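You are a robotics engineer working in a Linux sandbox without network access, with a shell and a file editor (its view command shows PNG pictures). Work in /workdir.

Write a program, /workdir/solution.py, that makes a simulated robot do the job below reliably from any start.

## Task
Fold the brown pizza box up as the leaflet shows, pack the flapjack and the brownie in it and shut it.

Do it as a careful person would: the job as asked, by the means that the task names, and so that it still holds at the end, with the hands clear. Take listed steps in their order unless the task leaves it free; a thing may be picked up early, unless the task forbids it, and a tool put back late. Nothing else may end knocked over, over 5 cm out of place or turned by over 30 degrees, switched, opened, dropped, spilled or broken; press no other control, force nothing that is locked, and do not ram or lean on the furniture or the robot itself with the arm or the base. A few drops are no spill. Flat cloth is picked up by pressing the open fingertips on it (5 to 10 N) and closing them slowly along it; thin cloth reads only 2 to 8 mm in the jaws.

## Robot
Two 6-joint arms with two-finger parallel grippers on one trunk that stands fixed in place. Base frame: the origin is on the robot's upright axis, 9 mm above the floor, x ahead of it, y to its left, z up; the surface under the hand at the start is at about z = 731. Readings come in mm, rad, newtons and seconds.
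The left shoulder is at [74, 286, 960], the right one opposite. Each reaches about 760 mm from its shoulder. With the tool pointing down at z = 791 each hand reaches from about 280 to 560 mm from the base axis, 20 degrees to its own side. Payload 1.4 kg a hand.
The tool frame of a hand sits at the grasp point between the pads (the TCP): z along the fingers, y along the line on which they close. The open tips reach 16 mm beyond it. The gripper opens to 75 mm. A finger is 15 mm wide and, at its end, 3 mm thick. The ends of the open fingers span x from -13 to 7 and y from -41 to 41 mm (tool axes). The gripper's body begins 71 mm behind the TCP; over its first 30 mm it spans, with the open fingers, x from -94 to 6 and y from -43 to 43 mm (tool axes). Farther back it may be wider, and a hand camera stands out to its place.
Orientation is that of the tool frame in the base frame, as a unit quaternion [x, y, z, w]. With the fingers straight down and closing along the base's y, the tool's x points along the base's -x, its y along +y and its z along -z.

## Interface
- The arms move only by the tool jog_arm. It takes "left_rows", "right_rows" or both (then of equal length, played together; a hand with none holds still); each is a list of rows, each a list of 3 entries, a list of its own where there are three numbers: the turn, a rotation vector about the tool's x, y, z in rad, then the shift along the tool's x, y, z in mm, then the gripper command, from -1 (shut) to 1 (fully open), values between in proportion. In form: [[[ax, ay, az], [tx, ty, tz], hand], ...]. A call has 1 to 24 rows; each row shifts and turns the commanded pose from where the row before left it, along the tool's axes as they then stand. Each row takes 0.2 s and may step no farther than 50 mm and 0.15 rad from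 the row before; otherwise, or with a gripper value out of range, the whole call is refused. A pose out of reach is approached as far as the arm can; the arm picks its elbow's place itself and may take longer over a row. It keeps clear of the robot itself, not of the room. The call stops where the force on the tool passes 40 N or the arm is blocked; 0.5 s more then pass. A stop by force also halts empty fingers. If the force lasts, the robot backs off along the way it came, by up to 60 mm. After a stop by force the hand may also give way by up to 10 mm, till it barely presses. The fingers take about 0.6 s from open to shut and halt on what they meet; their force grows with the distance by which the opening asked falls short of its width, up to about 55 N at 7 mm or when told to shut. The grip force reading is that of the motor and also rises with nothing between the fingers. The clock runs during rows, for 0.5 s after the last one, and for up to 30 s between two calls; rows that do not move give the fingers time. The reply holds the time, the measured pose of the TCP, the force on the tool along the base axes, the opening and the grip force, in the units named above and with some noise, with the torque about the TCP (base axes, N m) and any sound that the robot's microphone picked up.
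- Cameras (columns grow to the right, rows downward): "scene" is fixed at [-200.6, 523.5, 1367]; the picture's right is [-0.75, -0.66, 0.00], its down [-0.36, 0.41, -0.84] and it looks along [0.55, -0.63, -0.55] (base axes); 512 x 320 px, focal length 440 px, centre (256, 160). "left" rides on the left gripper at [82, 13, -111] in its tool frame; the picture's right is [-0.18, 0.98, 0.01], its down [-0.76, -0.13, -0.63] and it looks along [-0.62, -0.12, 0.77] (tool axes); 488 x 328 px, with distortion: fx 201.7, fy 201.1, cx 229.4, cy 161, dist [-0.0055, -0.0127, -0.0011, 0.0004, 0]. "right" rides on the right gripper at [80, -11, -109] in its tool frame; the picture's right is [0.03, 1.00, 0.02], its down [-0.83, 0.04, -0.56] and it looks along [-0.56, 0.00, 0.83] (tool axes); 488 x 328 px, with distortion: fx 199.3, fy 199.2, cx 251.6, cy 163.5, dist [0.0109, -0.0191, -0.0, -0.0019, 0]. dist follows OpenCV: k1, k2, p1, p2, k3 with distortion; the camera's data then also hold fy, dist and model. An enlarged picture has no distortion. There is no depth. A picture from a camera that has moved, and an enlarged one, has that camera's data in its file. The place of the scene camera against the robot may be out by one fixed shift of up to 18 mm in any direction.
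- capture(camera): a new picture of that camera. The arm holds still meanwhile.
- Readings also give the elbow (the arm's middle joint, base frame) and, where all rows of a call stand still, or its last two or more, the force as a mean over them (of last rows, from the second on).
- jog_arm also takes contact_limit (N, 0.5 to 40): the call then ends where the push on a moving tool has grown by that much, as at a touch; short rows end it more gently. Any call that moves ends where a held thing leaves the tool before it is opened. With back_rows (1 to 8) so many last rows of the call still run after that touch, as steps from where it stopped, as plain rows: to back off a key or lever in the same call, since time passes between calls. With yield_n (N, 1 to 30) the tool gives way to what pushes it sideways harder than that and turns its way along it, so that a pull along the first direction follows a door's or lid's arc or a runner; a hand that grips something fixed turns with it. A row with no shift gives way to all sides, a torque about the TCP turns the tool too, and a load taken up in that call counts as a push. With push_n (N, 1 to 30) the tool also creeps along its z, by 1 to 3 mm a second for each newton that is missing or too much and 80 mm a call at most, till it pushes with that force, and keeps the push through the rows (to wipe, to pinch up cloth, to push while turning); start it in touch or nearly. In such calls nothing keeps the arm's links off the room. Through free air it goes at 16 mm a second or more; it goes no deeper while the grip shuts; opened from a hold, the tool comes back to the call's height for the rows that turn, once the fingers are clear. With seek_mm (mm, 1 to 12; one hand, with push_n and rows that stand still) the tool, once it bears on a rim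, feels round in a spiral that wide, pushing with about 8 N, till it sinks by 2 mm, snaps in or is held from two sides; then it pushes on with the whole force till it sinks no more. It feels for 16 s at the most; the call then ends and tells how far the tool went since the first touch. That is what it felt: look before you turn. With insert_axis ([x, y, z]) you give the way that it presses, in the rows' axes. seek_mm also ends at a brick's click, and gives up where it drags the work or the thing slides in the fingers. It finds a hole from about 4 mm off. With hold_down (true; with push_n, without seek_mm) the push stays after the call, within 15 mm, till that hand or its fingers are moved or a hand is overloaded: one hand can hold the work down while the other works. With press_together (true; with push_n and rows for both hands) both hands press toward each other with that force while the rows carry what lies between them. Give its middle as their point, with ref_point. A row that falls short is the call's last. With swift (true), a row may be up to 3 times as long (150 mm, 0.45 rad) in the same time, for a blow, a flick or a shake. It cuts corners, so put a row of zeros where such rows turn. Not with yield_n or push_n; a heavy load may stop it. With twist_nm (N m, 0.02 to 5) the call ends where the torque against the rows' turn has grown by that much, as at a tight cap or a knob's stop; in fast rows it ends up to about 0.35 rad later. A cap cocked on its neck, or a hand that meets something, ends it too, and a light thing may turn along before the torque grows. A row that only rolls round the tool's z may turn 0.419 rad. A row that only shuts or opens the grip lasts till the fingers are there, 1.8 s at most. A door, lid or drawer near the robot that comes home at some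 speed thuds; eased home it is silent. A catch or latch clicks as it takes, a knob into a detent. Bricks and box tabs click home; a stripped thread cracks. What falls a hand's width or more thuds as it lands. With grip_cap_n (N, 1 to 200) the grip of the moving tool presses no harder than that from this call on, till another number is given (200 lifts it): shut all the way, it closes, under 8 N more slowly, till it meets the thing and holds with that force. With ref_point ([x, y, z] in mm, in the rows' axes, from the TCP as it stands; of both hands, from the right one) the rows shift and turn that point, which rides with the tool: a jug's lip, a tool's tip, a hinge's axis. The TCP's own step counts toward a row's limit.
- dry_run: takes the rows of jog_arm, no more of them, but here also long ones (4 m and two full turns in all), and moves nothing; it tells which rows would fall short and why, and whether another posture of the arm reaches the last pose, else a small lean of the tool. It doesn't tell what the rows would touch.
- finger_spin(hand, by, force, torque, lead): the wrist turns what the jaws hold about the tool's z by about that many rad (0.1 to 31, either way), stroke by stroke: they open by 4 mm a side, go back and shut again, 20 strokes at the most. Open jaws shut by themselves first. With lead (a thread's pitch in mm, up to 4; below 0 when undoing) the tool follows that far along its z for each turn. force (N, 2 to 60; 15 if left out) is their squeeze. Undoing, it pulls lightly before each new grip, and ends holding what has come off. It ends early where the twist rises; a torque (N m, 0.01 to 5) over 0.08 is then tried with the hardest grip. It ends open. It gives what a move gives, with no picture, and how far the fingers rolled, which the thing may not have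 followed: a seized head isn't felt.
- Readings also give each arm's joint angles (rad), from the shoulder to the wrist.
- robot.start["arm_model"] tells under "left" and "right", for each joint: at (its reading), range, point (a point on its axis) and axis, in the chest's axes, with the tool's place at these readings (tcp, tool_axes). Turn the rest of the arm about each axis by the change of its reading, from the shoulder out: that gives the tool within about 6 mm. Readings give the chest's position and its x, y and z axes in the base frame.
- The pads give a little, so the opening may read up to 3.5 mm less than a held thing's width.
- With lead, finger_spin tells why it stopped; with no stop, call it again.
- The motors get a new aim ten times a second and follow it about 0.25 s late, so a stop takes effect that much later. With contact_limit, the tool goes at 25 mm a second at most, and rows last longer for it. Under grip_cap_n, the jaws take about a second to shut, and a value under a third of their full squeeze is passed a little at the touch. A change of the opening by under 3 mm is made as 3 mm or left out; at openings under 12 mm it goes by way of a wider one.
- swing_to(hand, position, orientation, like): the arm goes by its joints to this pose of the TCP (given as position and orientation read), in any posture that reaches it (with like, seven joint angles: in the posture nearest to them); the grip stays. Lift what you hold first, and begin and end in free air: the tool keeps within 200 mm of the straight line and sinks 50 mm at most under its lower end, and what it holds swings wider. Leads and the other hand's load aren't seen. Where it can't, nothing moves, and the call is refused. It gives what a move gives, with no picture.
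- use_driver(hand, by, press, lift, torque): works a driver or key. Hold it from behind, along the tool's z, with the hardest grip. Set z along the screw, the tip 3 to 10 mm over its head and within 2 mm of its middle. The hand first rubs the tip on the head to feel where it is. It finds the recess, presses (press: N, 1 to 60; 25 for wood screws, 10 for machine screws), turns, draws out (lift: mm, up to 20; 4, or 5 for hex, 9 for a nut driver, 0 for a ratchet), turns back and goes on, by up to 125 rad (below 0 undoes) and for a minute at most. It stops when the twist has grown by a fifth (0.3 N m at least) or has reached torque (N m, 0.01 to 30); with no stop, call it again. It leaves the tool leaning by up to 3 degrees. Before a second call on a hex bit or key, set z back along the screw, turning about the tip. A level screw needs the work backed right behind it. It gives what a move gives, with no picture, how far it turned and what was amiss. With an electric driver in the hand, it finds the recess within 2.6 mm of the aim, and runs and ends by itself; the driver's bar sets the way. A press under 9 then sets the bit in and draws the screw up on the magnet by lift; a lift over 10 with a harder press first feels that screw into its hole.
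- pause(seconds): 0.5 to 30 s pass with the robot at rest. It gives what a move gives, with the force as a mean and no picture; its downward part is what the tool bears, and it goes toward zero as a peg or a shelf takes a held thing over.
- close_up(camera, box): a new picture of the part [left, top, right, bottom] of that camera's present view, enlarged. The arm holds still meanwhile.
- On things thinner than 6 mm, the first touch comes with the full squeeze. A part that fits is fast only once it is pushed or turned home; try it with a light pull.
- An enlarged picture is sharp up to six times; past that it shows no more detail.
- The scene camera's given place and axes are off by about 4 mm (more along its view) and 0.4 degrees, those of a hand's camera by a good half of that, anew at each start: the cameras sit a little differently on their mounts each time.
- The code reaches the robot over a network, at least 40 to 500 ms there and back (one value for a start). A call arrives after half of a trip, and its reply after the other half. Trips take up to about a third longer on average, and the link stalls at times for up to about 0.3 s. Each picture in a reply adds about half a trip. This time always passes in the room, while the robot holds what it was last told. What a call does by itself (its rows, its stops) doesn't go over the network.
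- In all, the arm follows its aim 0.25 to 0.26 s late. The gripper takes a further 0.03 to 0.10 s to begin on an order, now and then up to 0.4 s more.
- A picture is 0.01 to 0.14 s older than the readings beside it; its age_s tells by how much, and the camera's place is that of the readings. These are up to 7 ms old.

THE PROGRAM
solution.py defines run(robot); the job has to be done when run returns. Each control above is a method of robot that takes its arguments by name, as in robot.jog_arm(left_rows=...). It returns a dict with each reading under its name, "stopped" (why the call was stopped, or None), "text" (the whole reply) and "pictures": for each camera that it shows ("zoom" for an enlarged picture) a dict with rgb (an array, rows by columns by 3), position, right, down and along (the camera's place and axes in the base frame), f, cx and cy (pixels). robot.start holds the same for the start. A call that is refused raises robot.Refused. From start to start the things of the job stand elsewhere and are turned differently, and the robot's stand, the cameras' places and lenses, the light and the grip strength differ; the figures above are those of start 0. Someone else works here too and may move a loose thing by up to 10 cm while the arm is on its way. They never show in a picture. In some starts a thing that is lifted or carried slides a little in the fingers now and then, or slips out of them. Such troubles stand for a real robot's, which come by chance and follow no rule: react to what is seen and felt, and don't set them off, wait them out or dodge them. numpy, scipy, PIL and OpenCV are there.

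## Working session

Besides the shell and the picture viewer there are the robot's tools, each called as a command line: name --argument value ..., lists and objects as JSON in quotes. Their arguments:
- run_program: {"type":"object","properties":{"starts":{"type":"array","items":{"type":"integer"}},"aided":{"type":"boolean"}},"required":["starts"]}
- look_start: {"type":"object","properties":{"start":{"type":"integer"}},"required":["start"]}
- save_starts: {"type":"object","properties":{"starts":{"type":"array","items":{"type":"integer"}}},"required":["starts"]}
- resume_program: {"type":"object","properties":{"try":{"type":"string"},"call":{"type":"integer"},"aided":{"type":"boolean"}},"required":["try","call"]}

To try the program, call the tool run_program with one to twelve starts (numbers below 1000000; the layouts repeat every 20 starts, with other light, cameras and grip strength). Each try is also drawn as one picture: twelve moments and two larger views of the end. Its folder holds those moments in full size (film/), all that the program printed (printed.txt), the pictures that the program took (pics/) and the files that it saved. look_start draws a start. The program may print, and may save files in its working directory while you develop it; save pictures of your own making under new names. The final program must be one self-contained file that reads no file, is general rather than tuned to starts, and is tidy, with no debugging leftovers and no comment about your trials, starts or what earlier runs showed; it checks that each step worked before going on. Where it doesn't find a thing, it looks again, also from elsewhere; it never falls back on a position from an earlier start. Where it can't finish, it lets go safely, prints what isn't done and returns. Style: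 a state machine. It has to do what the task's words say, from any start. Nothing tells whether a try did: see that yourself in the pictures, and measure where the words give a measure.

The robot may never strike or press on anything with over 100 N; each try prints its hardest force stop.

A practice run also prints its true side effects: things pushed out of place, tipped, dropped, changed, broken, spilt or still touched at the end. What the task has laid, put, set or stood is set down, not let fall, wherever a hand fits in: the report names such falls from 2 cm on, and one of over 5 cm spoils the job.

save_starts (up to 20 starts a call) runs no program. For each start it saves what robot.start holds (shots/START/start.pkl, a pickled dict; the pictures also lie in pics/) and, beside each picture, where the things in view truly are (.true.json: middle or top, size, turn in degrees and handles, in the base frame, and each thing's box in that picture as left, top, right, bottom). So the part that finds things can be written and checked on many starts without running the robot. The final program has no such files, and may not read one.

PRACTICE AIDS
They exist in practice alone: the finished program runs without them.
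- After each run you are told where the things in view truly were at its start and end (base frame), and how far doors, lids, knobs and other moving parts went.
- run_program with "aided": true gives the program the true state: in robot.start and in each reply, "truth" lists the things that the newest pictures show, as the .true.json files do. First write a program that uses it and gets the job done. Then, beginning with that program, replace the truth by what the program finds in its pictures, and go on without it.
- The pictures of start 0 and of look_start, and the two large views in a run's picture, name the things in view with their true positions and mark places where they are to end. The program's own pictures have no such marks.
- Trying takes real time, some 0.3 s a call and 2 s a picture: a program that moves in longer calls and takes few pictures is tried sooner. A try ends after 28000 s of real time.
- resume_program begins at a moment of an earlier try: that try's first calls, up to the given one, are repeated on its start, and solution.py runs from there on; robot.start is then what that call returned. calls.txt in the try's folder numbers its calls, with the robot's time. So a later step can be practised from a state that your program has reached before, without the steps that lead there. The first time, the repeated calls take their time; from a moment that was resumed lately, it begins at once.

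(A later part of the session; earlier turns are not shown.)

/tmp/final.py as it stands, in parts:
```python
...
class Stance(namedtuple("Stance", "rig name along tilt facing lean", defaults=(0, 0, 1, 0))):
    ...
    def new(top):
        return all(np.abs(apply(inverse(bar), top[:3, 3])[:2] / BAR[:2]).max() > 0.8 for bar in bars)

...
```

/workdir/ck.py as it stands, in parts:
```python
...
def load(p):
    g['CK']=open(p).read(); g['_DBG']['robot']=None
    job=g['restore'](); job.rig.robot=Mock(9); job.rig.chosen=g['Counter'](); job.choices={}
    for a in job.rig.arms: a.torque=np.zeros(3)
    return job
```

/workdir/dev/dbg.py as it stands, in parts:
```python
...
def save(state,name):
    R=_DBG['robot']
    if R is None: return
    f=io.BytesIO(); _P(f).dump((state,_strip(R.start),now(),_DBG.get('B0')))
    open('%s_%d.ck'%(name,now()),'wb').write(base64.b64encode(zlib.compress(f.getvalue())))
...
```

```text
truly, at the end (base frame, mm): brown pizza box middle [367.0, -72.0, 748.0], turned -176.0 degrees; brown pizza box inside top [367.0, -74.0, 750.0], turned -176.0 degrees; tray bake board middle [352.0, 195.0, 752.0], turned -94.0 degrees; brown pizza box right back ear middle [313.0, -164.0, 772.0], turned to 89.4 degrees (shut 90.0, open 0.0); brown pizza box back wall middle [372.0, -165.0, 772.0], turned to 87.5 degrees (shut 90.0, open 0.0); brown pizza box lid middle [367.0, -79.0, 793.0], turned to 94.6 degrees (shut 90.0, open 0.0); brown pizza box right lid wing middle [287.0, -82.0, 774.0], turned to 96.5 degrees (shut 90.0, open 0.0); brown pizza box right side middle [280.0, -78.0, 772.0], turned to 89.6 degrees (shut 90.0, open 0.0); box leaflet middle [665.0, -502.0, 879.0], turned -82.0 degrees; brown pizza box left side middle [453.0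, -67.0, 772.0], turned to 89.6 degrees (shut 90.0, open 0.0); brown pizza box wall top middle [361.0, 16.0, 796.0], turned to 89.4 degrees (shut 90.0, open 0.0); brown pizza box front wall middle [361.0, 19.0, 772.0], turned to 89.5 degrees (shut 90.0, open 0.0); brown pizza box inner wall middle [361.0, 13.0, 773.0], turned to 91.1 degrees (shut 90.0, open 0.0); brown pizza box left front ear middle [418.0, 20.0, 772.0], turned to 89.6 degrees (shut 90.0, open 0.0); brown pizza box right front ear middle [304.0, 12.0, 772.0], turned to 89.6 degrees (shut 90.0, open 0.0)
truly, parts that move: brown pizza box inner wall turns from 90 (shut) to 0 (open) degrees: 0 at the start, 0 to 124 on the way, 91.1 at the end; brown pizza box wall top turns from 90 (shut) to 0 (open) degrees: -0 at the start, -0 to 89.4 on the way, 89.4 at the end; brown pizza box right side turns from 90 (shut) to 0 (open) degrees: 0 at the start, 0 to 142.7 on the way, 89.6 at the end; brown pizza box front wall turns from 90 (shut) to 0 (open) degrees: -0 at the start, -1.8 to 90.9 on the way, 89.5 at the end; brown pizza box right front ear turns from 90 (shut) to 0 (open) degrees: -0 at the start, -18.8 to 147.4 on the way, 89.6 at the end; brown pizza box left side turns from 90 (shut) to 0 (open) degrees: 0 at the start, 0 to 135.6 on the way, 89.6 at the end; brown pizza box back wall turns from 90 (shut) to 0 (open) degrees: -0 at the start, -7 to 90.5 on the way, 87.5 at the end; brown pizza box left front ear turns from 90 (shut) to 0 (open) degrees: -0 at the start, -2.5 to 146.2 on the way, 89.6 at the end
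The box is folded, packed and shut.

start 213: the program ran to its end; ended at 2239 s after 1495 calls; force stops 0; side effects: none; picture: runs/077_start213/film.png
truly, at the start (base frame, mm): brown pizza box middle [447.0, -147.0, 751.0], turned 178.0 degrees; flapjack middle [472.0, 216.0, 770.0], turned -104.0 degrees; brown pizza box inside top [447.0, -149.0, 753.0], turned 178.0 degrees; brownie middle [554.0, 197.0, 770.0], turned 69.0 degrees; brown pizza box right lid wing middle [339.0, -374.0, 751.0], turned to 0.0 degrees (shut 90.0, open 0.0); brown pizza box lid flap middle [437.0, -479.0, 751.0], turned to 0.0 degrees (shut 90.0, open 0.0); brown pizza box lid middle [440.0, -373.0, 751.0], turned to 0.0 degrees (shut 90.0, open 0.0); brown pizza box right back ear middle [333.0, -259.0, 751.0], turned to 0.0 degrees (shut 90.0, open 0.0); brown pizza box back wall middle [443.0, -263.0, 751.0], turned to -0.0 degrees (shut 90.0, open 0.0); brown pizza box left lid wing middle [541.0, -379.0, 751.0], turned to 0.0 degrees (shut 90.0, open 0.0); brown pizza box right side middle [336.0, -144.0, 751.0], turned to 0.0 degrees (shut 90.0, open 0.0); brown pizza box left back ear middle [554.0, -265.0, 751.0], turned to 0.0 degrees (shut 90.0, open 0.0); tray bake board middle [508.0, 191.0, 755.0], turned -111.0 degrees
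truly, at the end (base frame, mm): brown pizza box middle [373.0, -67.0, 751.0], turned -176.0 degrees; flapjack middle [337.0, -72.0, 763.0], turned -85.0 degrees; brown pizza box inside top [373.0, -69.0, 753.0], turned -176.0 degrees; brownie middle [406.0, -69.0, 763.0], turned 94.0 degrees; brown pizza box right back ear middle [320.0, -160.0, 776.0], turned to 89.4 degrees (shut 90.0, open 0.0); brown pizza box back wall middle [380.0, -159.0, 776.0], turned to 87.5 degrees (shut 90.0, open 0.0); tray bake board middle [508.0, 191.0, 755.0], turned -111.0 degrees; brown pizza box lid middle [373.0, -74.0, 796.0], turned to 94.6 degrees (shut 90.0, open 0.0); brown pizza box right lid wing middle [292.0, -77.0, 777.0], turned to 93.0 degrees (shut 90.0, open 0.0); brown pizza box right side middle [286.0, -73.0, 776.0], turned to 89.6 degrees (shut 90.0, open 0.0); brown pizza box left side middle [459.0, -61.0, 776.0], turned to 89.6 degrees (shut 90.0, open 0.0); brown pizza box wall top middle [366.0, 21.0, 799.0], turned to 90.2 degrees (shut 90.0, open 0.0); brown pizza box front wall middle [366.0, 25.0, 776.0], turned to 89.5 degrees (shut 90.0, open 0.0); brown pizza box inner wall middle [367.0, 18.0, 776.0], turned to 90.4 degrees (shut 90.0, open 0.0); brown pizza box left front ear middle [424.0, 25.0, 776.0], turned to 89.6 degrees (shut 90.0, open 0.0); brown pizza box lid flap middle [367.0, 14.0, 773.0], turned to 83.4 degrees (shut 90.0, open 0.0)
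truly, parts that move: brown pizza box right lid wing turns from 90 (shut) to 0 (open) degrees: 0 at the start, 0 to 156.1 on the way, 93 at the end; brown pizza box lid flap turns from 90 (shut) to 0 (open) degrees: 0 at the start, 0 to 123.7 on the way, 83.4 at the end; brown pizza box lid turns from 90 (shut) to 0 (open) degrees: 0 at the start, 0 to 94.6 on the way, 94.6 at the end; brown pizza box right back ear turns from 90 (shut) to 0 (open) degrees: 0 at the start, -6.3 to 139.7 on the way, 89.4 at the end; brown pizza box back wall turns from 90 (shut) to 0 (open) degrees: -0 at the start, -0.6 to 90.5 on the way, 87.5 at the end; brown pizza box left lid wing turns from 90 (shut) to 0 (open) degrees: 0 at the start, 0 to 161.1 on the way, 96.2 at the end; brown pizza box right side turns from 90 (shut) to 0 (open) degrees: 0 at the start, 0 to 137.6 on the way, 89.6 at the end; brown pizza box left back ear turns from 90 (shut) to 0 (open) degrees: 0 at the start, -1.1 to 142.8 on the way, 89.4 at the end
The box is folded, packed and shut.

start 214: the program ran to its end; ended at 2603 s after 1488 calls; force stops 0; side effects: none; picture: runs/077_start214/film.png
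truly, at the start (base frame, mm): brown pizza box middle [366.0, -238.0, 748.0], turned 168.0 degrees; flapjack middle [440.0, 160.0, 768.0], turned 121.0 degrees; brown pizza box inside top [366.0, -240.0, 750.0], turned 168.0 degrees; brownie middle [362.0, 132.0, 768.0], turned 105.0 degrees; brown pizza box right side middle [258.0, -215.0, 748.0], turned to 0.0 degrees (shut 90.0, open 0.0); brown pizza box front wall middle [391.0, -125.0, 748.0], turned to -0.0 degrees (shut 90.0, open 0.0); brown pizza box back wall middle [342.0, -351.0, 748.0], turned to -0.0 degrees (shut 90.0, open 0.0); brown pizza box right back ear middle [234.0, -327.0, 748.0], turned to 0.0 degrees (shut 90.0, open 0.0); brown pizza box right front ear middle [284.0, -100.0, 748.0], turned to -0.0 degrees (shut 90.0, open 0.0); brown pizza box wall top middle [397.0, -98.0, 748.0], turned to 0.0 degrees (shut 90.0, open 0.0); brown pizza box left side middle [474.0, -262.0, 748.0], turned to 0.0 degrees (shut 90.0, open 0.0); brown pizza box inner wall middle [403.0, -72.0, 748.0], turned to 0.0 degrees (shut 90.0, open 0.0); brown pizza box left back ear middle [450.0, -375.0, 748.0], turned to 0.0 degrees (shut 90.0, open 0.0); brown pizza box left front ear middle [500.0, -147.0, 748.0], turned to -0.0 degrees (shut 90.0, open 0.0); brown pizza box lid middle [318.0, -459.0, 748.0], turned to 0.0 degrees (shut 90.0, open 0.0); brown pizza box right lid wing middle [219.0, -441.0, 748.0], turned to 0.0 degrees (shut 90.0, open 0.0)
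truly, at the end (base frame, mm): brown pizza box middle [383.0, -66.0, 748.0], turned -179.0 degrees; brown pizza box inside top [383.0, -67.0, 750.0], turned -179.0 degrees; brown pizza box right back ear middle [325.0, -155.0, 773.0], turned to 89.4 degrees (shut 90.0, open 0.0); brown pizza box back wall middle [385.0, -158.0, 773.0], turned to 87.5 degrees (shut 90.0, open 0.0); tray bake board middle [395.0, 143.0, 752.0], turned -84.0 degrees; brown pizza box lid middle [384.0, -73.0, 793.0], turned to 94.6 degrees (shut 90.0, open 0.0); box leaflet middle [632.0, -529.0, 880.0], turned -85.0 degrees; brown pizza box right lid wing middle [304.0, -72.0, 774.0], turned to 97.2 degrees (shut 90.0, open 0.0); brown pizza box right side middle [297.0, -67.0, 773.0], turned to 89.6 degrees (shut 90.0, open 0.0); brown pizza box wall top middle [382.0, 23.0, 797.0], turned to 87.6 degrees (shut 90.0, open 0.0); brown pizza box left side middle [470.0, -64.0, 773.0], turned to 89.6 degrees (shut 90.0, open 0.0); brown pizza box front wall middle [382.0, 26.0, 773.0], turned to 89.4 degrees (shut 90.0, open 0.0); brown pizza box right front ear middle [324.0, 22.0, 773.0], turned to 89.6 degrees (shut 90.0, open 0.0); brown pizza box inner wall middle [382.0, 19.0, 773.0], turned to 91.6 degrees (shut 90.0, open 0.0); yellow t-shirt middle [620.0, -143.0, 779.0], its own corners (two of the hem, then the upper outer ends) [[541.0, -139.0, 748.0], [613.0, -139.0, 748.0], [657.0, -247.0, 748.0], [574.0, -61.0, 748.0]], the middle of its top edge [700.0, -176.0, 752.0], 21% lying open
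truly, parts that move: brown pizza box right side turns from 90 (shut) to 0 (open) degrees: 0 at the start, 0 to 139.6 on the way, 89.6 at the end; brown pizza box front wall turns from 90 (shut) to 0 (open) degrees: -0 at the start, -1.4 to 91.8 on the way, 89.4 at the end; brown pizza box back wall turns from 90 (shut) to 0 (open) degrees: -0 at the start, -0.3 to 90.5 on the way, 87.5 at the end; brown pizza box right back ear turns from 90 (shut) to 0 (open) degrees: 0 at the start, -10.6 to 143.6 on the way, 89.4 at the end; brown pizza box right front ear turns from 90 (shut) to 0 (open) degrees: -0 at the start, -10.6 to 146.8 on the way, 89.6 at the end; brown pizza box wall top turns from 90 (shut) to 0 (open) degrees: 0 at the start, 0 to 89.3 on the way, 87.6 at the end; brown pizza box left side turns from 90 (shut) to 0 (open) degrees: 0 at the start, 0 to 136.7 on the way, 89.6 at the end; brown pizza box inner wall turns from 90 (shut) to 0 (open) degrees: 0 at the start, -0.1 to 124 on the way, 91.6 at the end
The box is folded, packed and shut.

start 216: the program ran to its end; ended at 2852 s after 1631 calls; force stops 0; side effects: none; picture: runs/077_start216/film.png
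truly, at the start (base frame, mm): brown pizza box middle [284.0, -178.0, 733.0], turned 167.0 degrees; flapjack middle [414.0, 131.0, 752.0], turned -102.0 degrees; brown pizza box inside top [284.0, -180.0, 734.0], turned 167.0 degrees; brownie middle [321.0, 139.0, 752.0], turned -93.0 degrees; tray bake board middle [368.0, 113.0, 737.0], turned -95.0 degrees; brown pizza box inner wall middle [321.0, -12.0, 733.0], turned to 0.0 degrees (shut 90.0, open 0.0); brown pizza box wall top middle [315.0, -39.0, 733.0], turned to -0.0 degrees (shut 90.0, open 0.0); brown pizza box front wall middle [309.0, -65.0, 733.0], turned to -0.0 degrees (shut 90.0, open 0.0); brown pizza box right front ear middle [202.0, -40.0, 733.0], turned to -0.0 degrees (shut 90.0, open 0.0); brown pizza box right side middle [176.0, -154.0, 733.0], turned to 0.0 degrees (shut 90.0, open 0.0); brown pizza box left front ear middle [418.0, -88.0, 733.0], turned to -0.0 degrees (shut 90.0, open 0.0); brown pizza box left side middle [392.0, -202.0, 733.0], turned to 0.0 degrees (shut 90.0, open 0.0); brown pizza box back wall middle [259.0, -291.0, 733.0], turned to -0.0 degrees (shut 90.0, open 0.0); brown pizza box right back ear middle [151.0, -267.0, 733.0], turned to 0.0 degrees (shut 90.0, open 0.0); brown pizza box left back ear middle [367.0, -315.0, 733.0], turned to 0.0 degrees (shut 90.0, open 0.0); brown pizza box lid middle [235.0, -399.0, 733.0], turned to 0.0 degrees (shut 90.0, open 0.0)
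truly, at the end (base frame, mm): brown pizza box middle [363.0, -100.0, 733.0], turned -180.0 degrees; flapjack middle [397.0, -97.0, 744.0], turned -89.0 degrees; brown pizza box inside top [363.0, -101.0, 734.0], turned -180.0 degrees; brownie middle [328.0, -105.0, 744.0], turned -89.0 degrees; brown pizza box back wall middle [363.0, -192.0, 757.0], turned to 88.4 degrees (shut 90.0, open 0.0); brown pizza box right back ear middle [303.0, -189.0, 757.0], turned to 89.5 degrees (shut 90.0, open 0.0); brown pizza box lid middle [363.0, -106.0, 778.0], turned to 93.6 degrees (shut 90.0, open 0.0); brown pizza box right lid wing middle [283.0, -104.0, 759.0], turned to 97.2 degrees (shut 90.0, open 0.0); brown pizza box right side middle [276.0, -100.0, 757.0], turned to 89.5 degrees (shut 90.0, open 0.0); tray bake board middle [368.0, 113.0, 737.0], turned -95.0 degrees; brown pizza box left side middle [449.0, -99.0, 757.0], turned to 89.5 degrees (shut 90.0, open 0.0); box leaflet middle [655.0, -558.0, 864.0], turned -106.0 degrees; brown pizza box wall top middle [362.0, -11.0, 781.0], turned to 87.8 degrees (shut 90.0, open 0.0); brown pizza box inner wall middle [362.0, -15.0, 758.0], turned to 92.7 degrees (shut 90.0, open 0.0); brown pizza box front wall middle [362.0, -8.0, 757.0], turned to 89.5 degrees (shut 90.0, open 0.0); brown pizza box left front ear middle [419.0, -11.0, 757.0], turned to 89.6 degrees (shut 90.0, open 0.0)
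truly, parts that move: brown pizza box inner wall turns from 90 (shut) to 0 (open) degrees: 0 at the start, 0 to 121.4 on the way, 92.7 at the end; brown pizza box wall top turns from 90 (shut) to 0 (open) degrees: -0 at the start, -0 to 87.8 on the way, 87.8 at the end; brown pizza box front wall turns from 90 (shut) to 0 (open) degrees: -0 at the start, -0.1 to 93.3 on the way, 89.5 at the end; brown pizza box right front ear turns from 90 (shut) to 0 (open) degrees: -0 at the start, -12 to 142.2 on the way, 89.6 at the end; brown pizza box right side turns from 90 (shut) to 0 (open) degrees: 0 at the start, 0 to 140.2 on the way, 89.5 at the end; brown pizza box left front ear turns from 90 (shut) to 0 (open) degrees: -0 at the start, -6.3 to 145.5 on the way, 89.6 at the end; brown pizza box left side turns from 90 (shut) to 0 (open) degrees: 0 at the start, 0 to 137.5 on the way, 89.5 at the end; brown pizza box back wall turns from 90 (shut) to 0 (open) degrees: -0 at the start, -6.7 to 90.5 on the way, 88.4 at the end
The box is folded, packed and shut.

start 217: the program ran to its end; ended at 2257 s after 1545 calls; force stops 0; side effects: none; picture: runs/077_start217/film.png
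truly, at the start (base frame, mm): brown pizza box middle [380.0, -137.0, 739.0], turned 162.0 degrees; flapjack middle [319.0, 177.0, 757.0], turned 92.0 degrees; brown pizza box inside top [379.0, -138.0, 740.0], turned 162.0 degrees; brownie middle [400.0, 180.0, 757.0], turned -80.0 degrees; tray bake board middle [358.0, 192.0, 742.0], turned -106.0 degrees; brown pizza box back wall middle [344.0, -247.0, 738.0], turned to 0.0 degrees (shut 90.0, open 0.0); brown pizza box right back ear middle [239.0, -213.0, 739.0], turned to 0.5 degrees (shut 90.0, open 0.0); brown pizza box right side middle [274.0, -103.0, 739.0], turned to -0.0 degrees (shut 90.0, open 0.0); brown pizza box inner wall middle [432.0, 25.0, 739.0], turned to -0.0 degrees (shut 90.0, open 0.0); brown pizza box left back ear middle [449.0, -280.0, 738.0], turned to 0.0 degrees (shut 90.0, open 0.0); brown pizza box right front ear middle [310.0, 9.0, 739.0], turned to -0.0 degrees (shut 90.0, open 0.0); brown pizza box left side middle [485.0, -171.0, 739.0], turned to 0.0 degrees (shut 90.0, open 0.0); brown pizza box wall top middle [424.0, 0.0, 739.0], turned to -0.0 degrees (shut 90.0, open 0.0); brown pizza box lid middle [310.0, -352.0, 738.0], turned to 0.0 degrees (shut 90.0, open 0.0); brown pizza box front wall middle [415.0, -27.0, 739.0], turned to -0.1 degrees (shut 90.0, open 0.0); brown pizza box right lid wing middle [213.0, -324.0, 738.0], turned to 0.0 degrees (shut 90.0, open 0.0)
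truly, at the end (base frame, mm): brown pizza box middle [370.0, -71.0, 738.0], turned -177.0 degrees; brown pizza box inside top [370.0, -72.0, 740.0], turned -177.0 degrees; brownie middle [403.0, -72.0, 750.0], turned -86.0 degrees; tray bake board middle [358.0, 192.0, 742.0], turned -106.0 degrees; brown pizza box right back ear middle [315.0, -162.0, 763.0], turned to 89.4 degrees (shut 90.0, open 0.0); brown pizza box back wall middle [375.0, -163.0, 763.0], turned to 87.5 degrees (shut 90.0, open 0.0); brown pizza box lid middle [370.0, -78.0, 783.0], turned to 94.6 degrees (shut 90.0, open 0.0); brown pizza box right lid wing middle [290.0, -80.0, 764.0], turned to 96.7 degrees (shut 90.0, open 0.0); brown pizza box right side middle [283.0, -76.0, 763.0], turned to 89.6 degrees (shut 90.0, open 0.0); brown pizza box left side middle [456.0, -66.0, 763.0], turned to 89.6 degrees (shut 90.0, open 0.0); brown pizza box wall top middle [365.0, 18.0, 786.0], turned to 89.5 degrees (shut 90.0, open 0.0); brown pizza box front wall middle [364.0, 21.0, 763.0], turned to 89.5 degrees (shut 90.0, open 0.0); brown pizza box inner wall middle [365.0, 15.0, 763.0], turned to 91.0 degrees (shut 90.0, open 0.0); box leaflet middle [716.0, -470.0, 870.0], turned -88.0 degrees; brown pizza box lid flap middle [365.0, 10.0, 760.0], turned to 83.4 degrees (shut 90.0, open 0.0)
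truly, parts that move: brown pizza box back wall turns from 90 (shut) to 0 (open) degrees: 0 at the start, -0.4 to 90.5 on the way, 87.5 at the end; brown pizza box right back ear turns from 90 (shut) to 0 (open) degrees: 0.5 at the start, -10.2 to 141.7 on the way, 89.4 at the end; brown pizza box right side turns from 90 (shut) to 0 (open) degrees: -0 at the start, -0 to 139.4 on the way, 89.6 at the end; brown pizza box inner wall turns from 90 (shut) to 0 (open) degrees: -0 at the start, -0 to 121 on the way, 91 at the end; brown pizza box left back ear turns from 90 (shut) to 0 (open) degrees: 0 at the start, -2.5 to 140.3 on the way, 89.4 at the end; brown pizza box right front ear turns from 90 (shut) to 0 (open) degrees: -0 at the start, -10.2 to 142.8 on the way, 89.6 at the end; brown pizza box left side turns from 90 (shut) to 0 (open) degrees: 0 at the start, -0.1 to 135.7 on the way, 89.6 at the end; brown pizza box wall top turns from 90 (shut) to 0 (open) degrees: -0 at the start, -0.1 to 89.5 on the way, 89.5 at the end
The box is folded, packed and shut.

start 218: the program ran to its end; ended at 1973 s after 1391 calls; force stops 0; side effects: none; picture: runs/077_start218/film.png
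truly, at the start (base frame, mm): brown pizza box middle [278.0, -179.0, 736.0], turned 163.0 degrees; flapjack middle [317.0, 106.0, 754.0], turned 102.0 degrees; brown pizza box inside top [278.0, -181.0, 737.0], turned 163.0 degrees; brownie middle [402.0, 126.0, 754.0], turned -57.0 degrees; brown pizza box left side middle [384.0, -211.0, 736.0], turned to 0.0 degrees (shut 90.0, open 0.0); brown pizza box left front ear middle [418.0, -99.0, 736.0], turned to -0.0 degrees (shut 90.0, open 0.0); tray bake board middle [354.0, 131.0, 739.0], turned -82.0 degrees; brown pizza box front wall middle [312.0, -68.0, 736.0], turned to -0.0 degrees (shut 90.0, open 0.0); brown pizza box wall top middle [320.0, -42.0, 736.0], turned to -0.0 degrees (shut 90.0, open 0.0); brown pizza box inner wall middle [328.0, -16.0, 736.0], turned to 0.0 degrees (shut 90.0, open 0.0); brown pizza box left back ear middle [350.0, -322.0, 736.0], turned to 0.0 degrees (shut 90.0, open 0.0); brown pizza box back wall middle [244.0, -290.0, 736.0], turned to -0.0 degrees (shut 90.0, open 0.0); brown pizza box right side middle [172.0, -147.0, 736.0], turned to 0.0 degrees (shut 90.0, open 0.0); brown pizza box right front ear middle [207.0, -35.0, 736.0], turned to -0.0 degrees (shut 90.0, open 0.0); yellow t-shirt middle [598.0, -107.0, 766.0], its own corners (two of the hem, then the upper outer ends) [[519.0, -105.0, 736.0], [591.0, -102.0, 736.0], [639.0, -209.0, 735.0], [550.0, -26.0, 735.0]], the middle of its top edge [680.0, -136.0, 739.0], 21% lying open; brown pizza box right back ear middle [139.0, -257.0, 736.0], turned to 0.0 degrees (shut 90.0, open 0.0)
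truly, at the end (base frame, mm): brown pizza box middle [377.0, -70.0, 736.0], turned -175.0 degrees; flapjack middle [343.0, -77.0, 747.0], turned 95.0 degrees; brown pizza box inside top [377.0, -72.0, 737.0], turned -175.0 degrees; brownie middle [412.0, -69.0, 747.0], turned -84.0 degrees; brown pizza box right back ear middle [325.0, -164.0, 760.0], turned to 89.4 degrees (shut 90.0, open 0.0); brown pizza box back wall middle [385.0, -163.0, 760.0], turned to 87.5 degrees (shut 90.0, open 0.0); box leaflet middle [584.0, -529.0, 867.0], turned -111.0 degrees; tray bake board middle [354.0, 131.0, 739.0], turned -82.0 degrees; brown pizza box lid middle [377.0, -77.0, 780.0], turned to 94.6 degrees (shut 90.0, open 0.0); brown pizza box right lid wing middle [297.0, -82.0, 762.0], turned to 95.1 degrees (shut 90.0, open 0.0); brown pizza box right side middle [290.0, -78.0, 760.0], turned to 89.6 degrees (shut 90.0, open 0.0); brown pizza box left side middle [463.0, -62.0, 760.0], turned to 89.6 degrees (shut 90.0, open 0.0); brown pizza box wall top middle [369.0, 18.0, 784.0], turned to 92.4 degrees (shut 90.0, open 0.0); brown pizza box front wall middle [368.0, 21.0, 760.0], turned to 89.5 degrees (shut 90.0, open 0.0); brown pizza box inner wall middle [369.0, 15.0, 760.0], turned to 88.1 degrees (shut 90.0, open 0.0); brown pizza box left front ear middle [426.0, 23.0, 760.0], turned to 89.6 degrees (shut 90.0, open 0.0)
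truly, parts that move: brown pizza box left side turns from 90 (shut) to 0 (open) degrees: 0 at the start, 0 to 140.5 on the way, 89.6 at the end; brown pizza box left front ear turns from 90 (shut) to 0 (open) degrees: -0 at the start, -12.6 to 146.5 on the way, 89.6 at the end; brown pizza box front wall turns from 90 (shut) to 0 (open) degrees: -0 at the start, -0.2 to 92.5 on the way, 89.5 at the end; brown pizza box wall top turns from 90 (shut) to 0 (open) degrees: -0 at the start, -0.1 to 92.4 on the way, 92.4 at the end; brown pizza box inner wall turns from 90 (shut) to 0 (open) degrees: 0 at the start, 0 to 122.2 on the way, 88.1 at the end; brown pizza box left back ear turns from 90 (shut) to 0 (open) degrees: 0 at the start, -12.6 to 141.5 on the way, 89.4 at the end; brown pizza box back wall turns from 90 (shut) to 0 (open) degrees: -0 at the start, -2.5 to 90.5 on the way, 87.5 at the end; brown pizza box right side turns from 90 (shut) to 0 (open) degrees: 0 at the start, 0 to 141.6 on the way, 89.6 at the end
The box is folded, packed and shut.

start 219: the program ran to its end; ended at 3419 s after 2084 calls; force stops 2, the hardest at 46 N; side effects: none; picture: runs/077_start219/film.png
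truly, at the start (base frame, mm): brown pizza box middle [298.0, -139.0, 747.0], turned 141.0 degrees; flapjack middle [379.0, 190.0, 766.0], turned 98.0 degrees; brown pizza box inside top [297.0, -140.0, 749.0], turned 141.0 degrees; brownie middle [294.0, 164.0, 766.0], turned -88.0 degrees; tray bake board middle [337.0, 176.0, 751.0], turned -85.0 degrees; brown pizza box right front ear middle [287.0, 22.0, 747.0], turned to -0.0 degrees (shut 90.0, open 0.0); brown pizza box right side middle [212.0, -69.0, 747.0], turned to 0.0 degrees (shut 90.0, open 0.0); brown pizza box inner wall middle [406.0, -7.0, 747.0], turned to 0.0 degrees (shut 90.0, open 0.0); brown pizza box wall top middle [389.0, -28.0, 747.0], turned to -0.0 degrees (shut 90.0, open 0.0); brown pizza box front wall middle [371.0, -49.0, 747.0], turned to -0.0 degrees (shut 90.0, open 0.0); brown pizza box right back ear middle [140.0, -159.0, 747.0], turned to 0.0 degrees (shut 90.0, open 0.0); brown pizza box back wall middle [225.0, -229.0, 747.0], turned to -0.0 degrees (shut 90.0, open 0.0); brown pizza box left side middle [384.0, -209.0, 747.0], turned to -0.0 degrees (shut 90.0, open 0.0); brown pizza box left front ear middle [458.0, -117.0, 747.0], turned to -0.0 degrees (shut 90.0, open 0.0); brown pizza box left back ear middle [311.0, -298.0, 747.0], turned to 0.0 degrees (shut 90.0, open 0.0); brown pizza box lid middle [156.0, -314.0, 747.0], turned to -0.0 degrees (shut 90.0, open 0.0)
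truly, at the end (base frame, mm): brown pizza box middle [367.0, -78.0, 747.0], turned -176.0 degrees; brown pizza box inside top [367.0, -79.0, 749.0], turned -176.0 degrees; brown pizza box right back ear middle [312.0, -170.0, 771.0], turned to 89.4 degrees (shut 90.0, open 0.0); brown pizza box back wall middle [372.0, -170.0, 771.0], turned to 87.5 degrees (shut 90.0, open 0.0); tray bake board middle [337.0, 176.0, 751.0], turned -85.0 degrees; box leaflet middle [624.0, -453.0, 878.0], turned -96.0 degrees; brown pizza box lid middle [367.0, -85.0, 792.0], turned to 94.6 degrees (shut 90.0, open 0.0); brown pizza box right lid wing middle [287.0, -87.0, 773.0], turned to 96.6 degrees (shut 90.0, open 0.0); brown pizza box right side middle [280.0, -83.0, 771.0], turned to 89.6 degrees (shut 90.0, open 0.0); brown pizza box left side middle [453.0, -72.0, 771.0], turned to 89.6 degrees (shut 90.0, open 0.0); brown pizza box wall top middle [361.0, 11.0, 795.0], turned to 89.5 degrees (shut 90.0, open 0.0); brown pizza box front wall middle [361.0, 14.0, 771.0], turned to 89.5 degrees (shut 90.0, open 0.0); brown pizza box inner wall middle [361.0, 7.0, 772.0], turned to 91.1 degrees (shut 90.0, open 0.0); brown pizza box right front ear middle [304.0, 7.0, 772.0], turned to 89.6 degrees (shut 90.0, open 0.0); brown pizza box left front ear middle [418.0, 14.0, 772.0], turned to 89.6 degrees (shut 90.0, open 0.0)
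truly, parts that move: brown pizza box right front ear turns from 90 (shut) to 0 (open) degrees: -0 at the start, -21.7 to 146.7 on the way, 89.6 at the end; brown pizza box right side turns from 90 (shut) to 0 (open) degrees: 0 at the start, 0 to 143.8 on the way, 89.6 at the end; brown pizza box inner wall turns from 90 (shut) to 0 (open) degrees: 0 at the start, -0.1 to 123.8 on the way, 91.1 at the end; brown pizza box wall top turns from 90 (shut) to 0 (open) degrees: -0 at the start, -0 to 89.5 on the way, 89.5 at the end; brown pizza box front wall turns from 90 (shut) to 0 (open) degrees: -0 at the start, -0.4 to 90.8 on the way, 89.5 at the end; brown pizza box right back ear turns from 90 (shut) to 0 (open) degrees: 0 at the start, -21.7 to 146.8 on the way, 89.4 at the end; brown pizza box back wall turns from 90 (shut) to 0 (open) degrees: -0 at the start, -6.1 to 90.5 on the way, 87.5 at the end; brown pizza box left side turns from 90 (shut) to 0 (open) degrees: -0 at the start, -0 to 139 on the way, 89.6 at the end
While trying to fold up the front wall: a move was cut short: stopped in row 3 (right hand): the force on the tool passed its limit at 46 N (the readings are from after the stop); the commanded pose is now the measured one
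While trying to roll in the inner wall and lock its tabs: a move was cut short: stopped in row 2 (right hand): the force on the tool passed its limit at 40 N (the readings are from after the stop); the commanded pose is now the measured one
While trying to fold up the lid's wings and flap: a hand would come too near to the robot
The box is folded, packed and shut.
```

```bash
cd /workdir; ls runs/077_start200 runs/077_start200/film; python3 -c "
from PIL import Image
import glob
print(Image.open('runs/077_start200/film.png').size)
for f in sorted(glob.glob('runs/077_start200/film/*'))[-4:]: print(f, Image.open(f).size)"
```

```text
runs/077_start200:
calls.txt
film
film.png
pics
printed.txt
solution.py

runs/077_start200/film:
00_0s.png
01_53s.png
02_107s.png
03_214s.png
04_391s.png
05_637s.png
06_928s.png
07_1143s.png
08_1406s.png
09_1829s.png
10_2252s.png
11_2674s.png
(1280, 1000)
runs/077_start200/film/08_1406s.png (640, 400)
runs/077_start200/film/09_1829s.png (640, 400)
runs/077_start200/film/10_2252s.png (640, 400)
runs/077_start200/film/11_2674s.png (640, 400)
```

View /workdir/runs/077_start200/film.png

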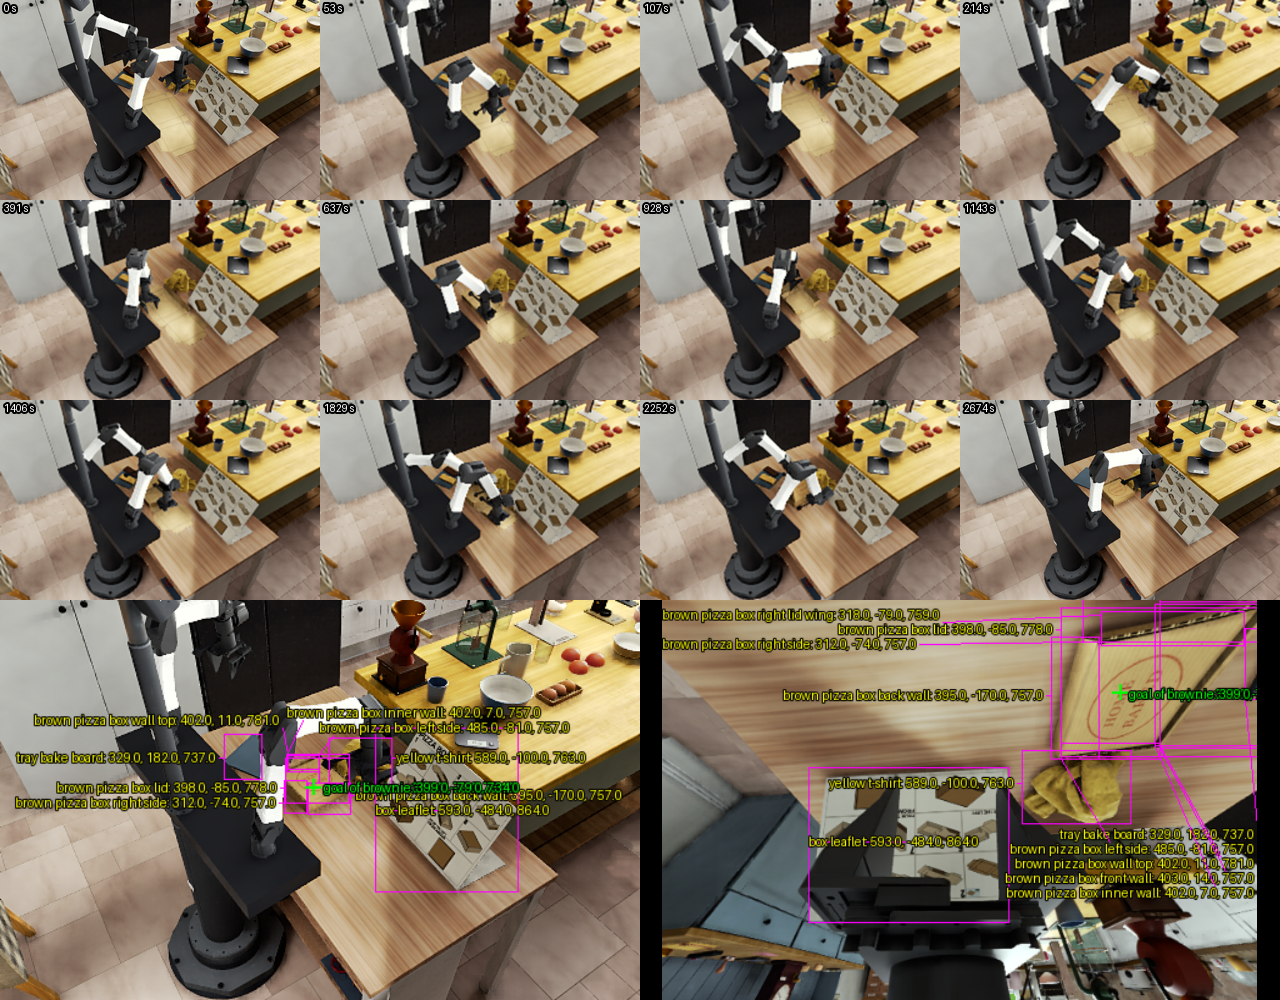

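```bash
cd /workdir && ls runs/077_start200/pics | tail -20; tail -5 runs/077_start200/calls.txt | cut -c1-250; cat > /tmp/ends.py <<'E'
from PIL import Image, ImageDraw
import glob
runs = sorted(glob.glob('runs/077_start*'))
W,H = 420, 282
out = Image.new('RGB', (4*W, 3*H))
for i, r in enumerate(runs):
    fs = sorted([f for f in glob.glob(r+'/pics/*') if f.endswith(('.png','.jpg'))], key=lambda f:int(f.split('/')[-1].split('_')[0]))
    im = Image.open(fs[-1]).convert('RGB').resize((W,H))
    ImageDraw.Draw(im).text((4,4), r[-3:]+' '+fs[-1].split('/')[-1], fill=(255,0,0))
    out.paste(im, ((i%4)*W, (i//4)*H))
out.save('my/ends_077.png')
E
python3 /tmp/ends.py; for r in runs/077_start*; do echo $r $(grep -c -i "click" $r/calls.txt) $(grep -c -i "thud" $r/calls.txt) $(grep -c -i "left the tool\|leaves the tool" $r/calls.txt); done
```

```text
835_right.json
835_right.png
858_right.json
858_right.png
861_right.json
861_right.png
868_right.json
868_right.png
899_right.json
899_right.png
902_right.json
902_right.png
906_right.json
906_right.png
933_right.json
933_right.png
938_right.json
938_right.png
941_left.json
941_left.png
1872 2664.7 s dry_run
1873 2668.5 s jog_arm
1874 2668.7 s capture
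1875 2669.0 s dry_run
1876 2673.6 s jog_arm
runs/077_start200 0 0 0
runs/077_start202 0 0 0
runs/077_start205 0 0 0
runs/077_start207 0 0 0
runs/077_start209 0 0 0
runs/077_start211 0 0 0
runs/077_start213 0 0 0
runs/077_start214 0 0 0
runs/077_start216 0 0 0
runs/077_start217 0 0 0
runs/077_start218 0 0 0
runs/077_start219 0 0 0
```

View /workdir/my/ends_077.png

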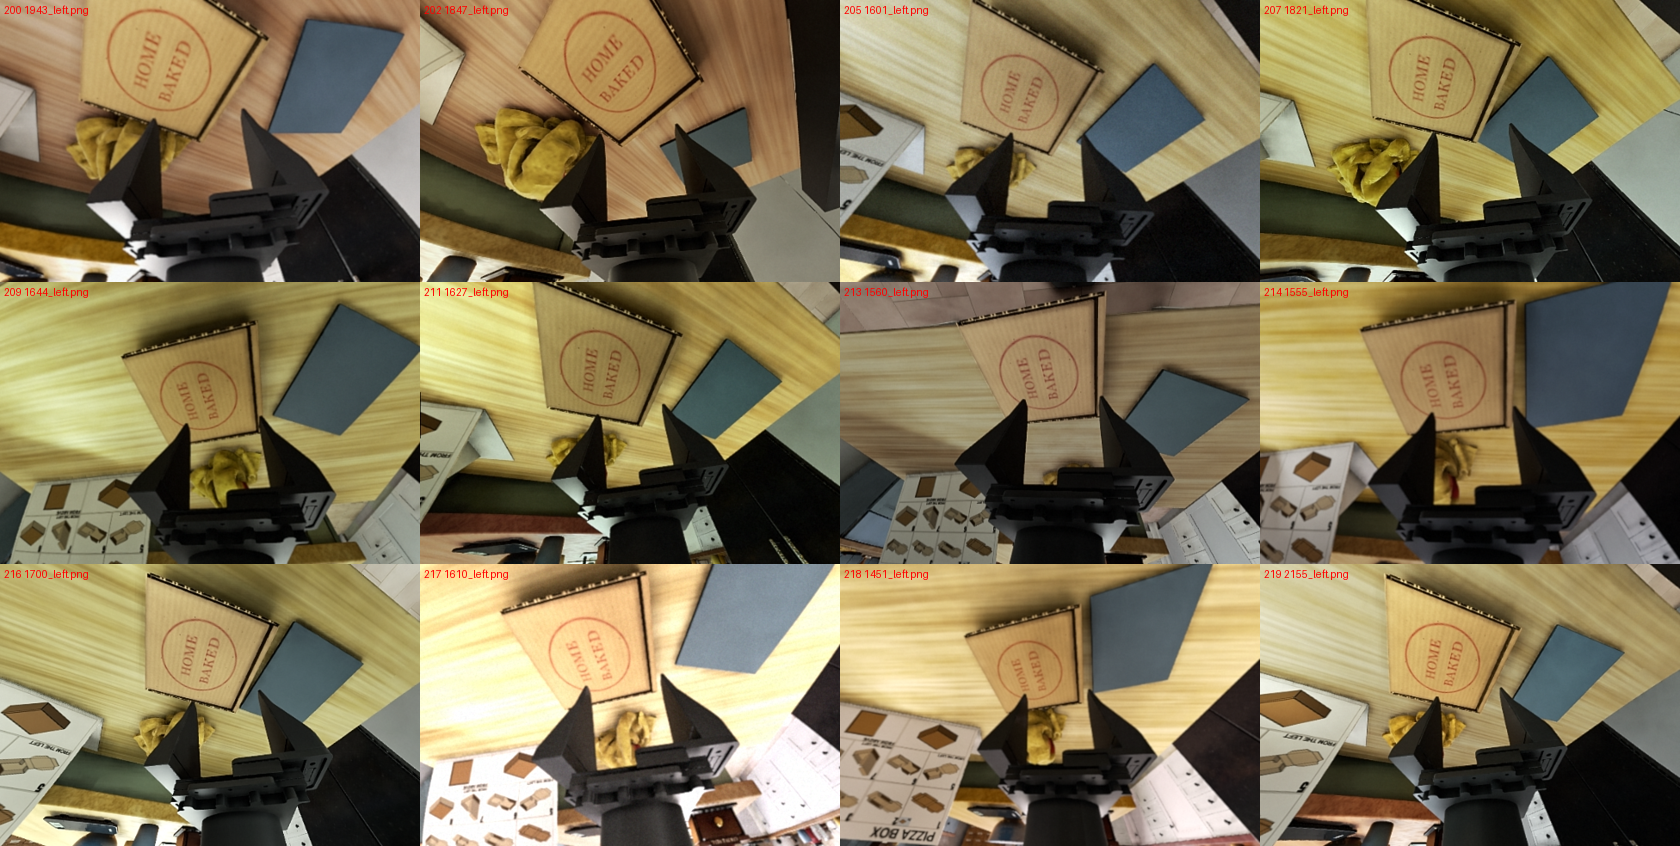

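```bash
cd /workdir && cmp solution.py runs/077_start200/solution.py && echo same; for r in runs/077_start200 runs/077_start205; do ls $r/pics/*.png | sed 's/.*\///' | sort -n | tail -22 | tr '\n' ' '; echo; done; cat runs/077_start*/printed.txt | cut -c1-200
```

```text
same
1692_left.png 1695_left.png 1698_left.png 1701_left.png 1704_left.png 1717_left.png 1756_left.png 1759_left.png 1764_left.png 1767_left.png 1770_left.png 1773_left.png 1776_left.png 1779_left.png 1902_left.png 1905_left.png 1908_left.png 1913_left.png 1934_left.png 1937_left.png 1940_left.png 1943_left.png 
1389_left.png 1394_left.png 1397_left.png 1400_left.png 1403_left.png 1406_left.png 1410_left.png 1423_left.png 1460_left.png 1463_left.png 1468_left.png 1471_left.png 1474_left.png 1477_left.png 1480_left.png 1561_left.png 1564_left.png 1567_left.png 1572_left.png 1592_left.png 1598_left.png 1601_left.png 
The box is folded, packed and shut.
While trying to fold up the sides: a move was cut short: stopped in row 2 (right hand): the force on the tool passed its limit at 40 N (the readings are from after the stop); the commanded pose is now
While trying to fold in the ears: a hand would come too near to the robot
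The box is folded, packed and shut.
The box is folded, packed and shut.
While trying to fold up the front wall: a move was cut short: stopped in row 11 (right hand): the force on the tool passed its limit at 44 N (the readings are from after the stop); the commanded pose 
The box is folded, packed and shut.
The box is folded, packed and shut.
The box is folded, packed and shut.
The box is folded, packed and shut.
The box is folded, packed and shut.
The box is folded, packed and shut.
The box is folded, packed and shut.
The box is folded, packed and shut.
While trying to fold up the front wall: a move was cut short: stopped in row 3 (right hand): the force on the tool passed its limit at 46 N (the readings are from after the stop); the commanded pose i
While trying to roll in the inner wall and lock its tabs: a move was cut short: stopped in row 2 (right hand): the force on the tool passed its limit at 40 N (the readings are from after the stop); th
While trying to fold up the lid's wings and flap: a hand would come too near to the robot
The box is folded, packed and shut.
```

```bash
cd /workdir && cat > /tmp/packed.py <<'E'
from PIL import Image, ImageDraw
import glob
runs = sorted(glob.glob('runs/077_start*'))
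W,H = 420, 282
out = Image.new('RGB', (4*W, 3*H))
num = lambda f:int(f.split('/')[-1].split('_')[0])
for i, r in enumerate(runs):
    fs = sorted(glob.glob(r+'/pics/*.png'), key=num)
    k = max(j for j in range(len(fs)-1) if num(fs[j+1])-num(fs[j]) > 55)
    f = fs[k-4]
    im = Image.open(f).convert('RGB').resize((W,H))
    ImageDraw.Draw(im).text((4,4), r[-3:]+' '+f.split('/')[-1], fill=(255,0,0))
    out.paste(im, ((i%4)*W, (i//4)*H))
out.save('my/packed_077.png')
E
python3 /tmp/packed.py && echo done; python3 - <<'E'
import json,glob
for s in (0,2,5,7,9,11,13,14,16,17,18,19):
    seen={}
    for f in glob.glob('/workdir/shots/%d/**/*.true.json'%s, recursive=True):
        d=json.load(open(f))
        items = d if isinstance(d,list) else d.get('things', d)
        if isinstance(items, dict): items=[dict(v,name=k) for k,v in items.items() if isinstance(v,dict)]
        for t in items:
            n=t.get('name','')
            if 'shirt' in n or 'leaflet' in n: seen[n]=t.get('middle')
    print(s, seen)
E
```

```text
done
0 {}
2 {'yellow t-shirt': None}
5 {}
7 {}
9 {}
11 {}
13 {}
14 {}
16 {'yellow t-shirt': None}
17 {}
18 {'yellow t-shirt': None}
19 {}
```

View /workdir/my/packed_077.png

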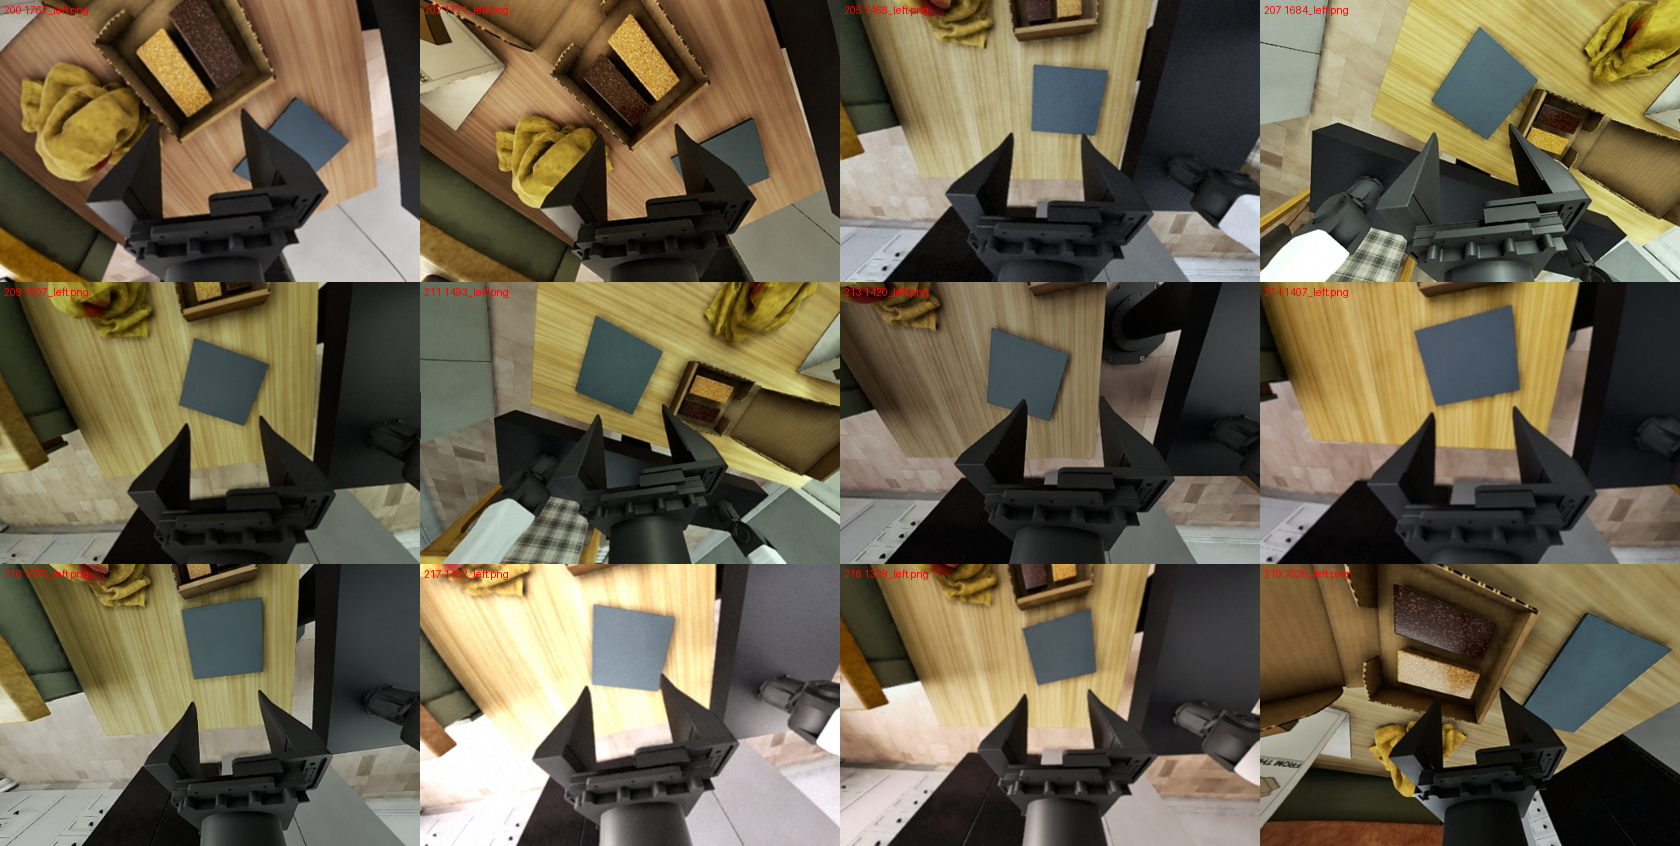

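```bash
cd /workdir; grep -i -h "shirt" runs/076_start147/debug.txt runs/076_start167/debug.txt | head -4 | cut -c1-250; cat /tmp/thing.py | head -30; ls -d runs/*_start7 runs/*_start27 runs/*_start47 2>/dev/null
```

```text
import sys,pickle,glob; sys.path.insert(0,'/workdir/dev')
from truth import *
L=pickle.load(open(sorted(glob.glob('/workdir/runs/*'+sys.argv[1]))[-1]+'/log.pkl','rb')); was={}
for i,(n,k,r) in enumerate(L):
    for name,t in truth_of(r).items():
        if name not in PANELS and 'inside' not in name and 'centre' in t:
            c=np.r_[t['centre'],t.get('yaw',0)]
            if name not in was or np.abs(c-was[name]).max()>5: print(i,name,c.round()); was[name]=c
runs/051_start7
runs/057_start7
runs/059_start27
runs/060_start47
runs/064_start47
```

```bash
cd /workdir && python3 - <<'E'
from PIL import Image, ImageDraw
import glob
W,H = 420, 282
out = Image.new('RGB', (3*W, 2*H))
num = lambda f:int(f.split('/')[-1].split('_')[0])
for i, r in enumerate(['runs/077_start213','runs/077_start214']):
    fs = sorted(glob.glob(r+'/pics/*.png'), key=num)
    k = max(j for j in range(len(fs)-1) if num(fs[j+1])-num(fs[j]) > 55)
    for c,f in enumerate(fs[k-2:k+1]):
        im = Image.open(f).convert('RGB').resize((W,H))
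        ImageDraw.Draw(im).text((4,4), r[-3:]+' '+f.split('/')[-1], fill=(255,0,0))
        out.paste(im, (c*W, i*H))
out.save('my/packed_077b.png')
E
timeout 100 python3 /tmp/thing.py 060_start47 | grep -i "shirt\|leaflet" | head -4; cmp solution.py runs/077_start219/solution.py && echo "solution.py = the file that ran"
```

```text
0 yellow t-shirt [ 589. -150.  771.    0.]
14 box leaflet [ 583. -541.  872.  -87.]
185 yellow t-shirt [ 571. -142.  769.    0.]
206 yellow t-shirt [ 547. -108.  769.    0.]
solution.py = the file that ran
```

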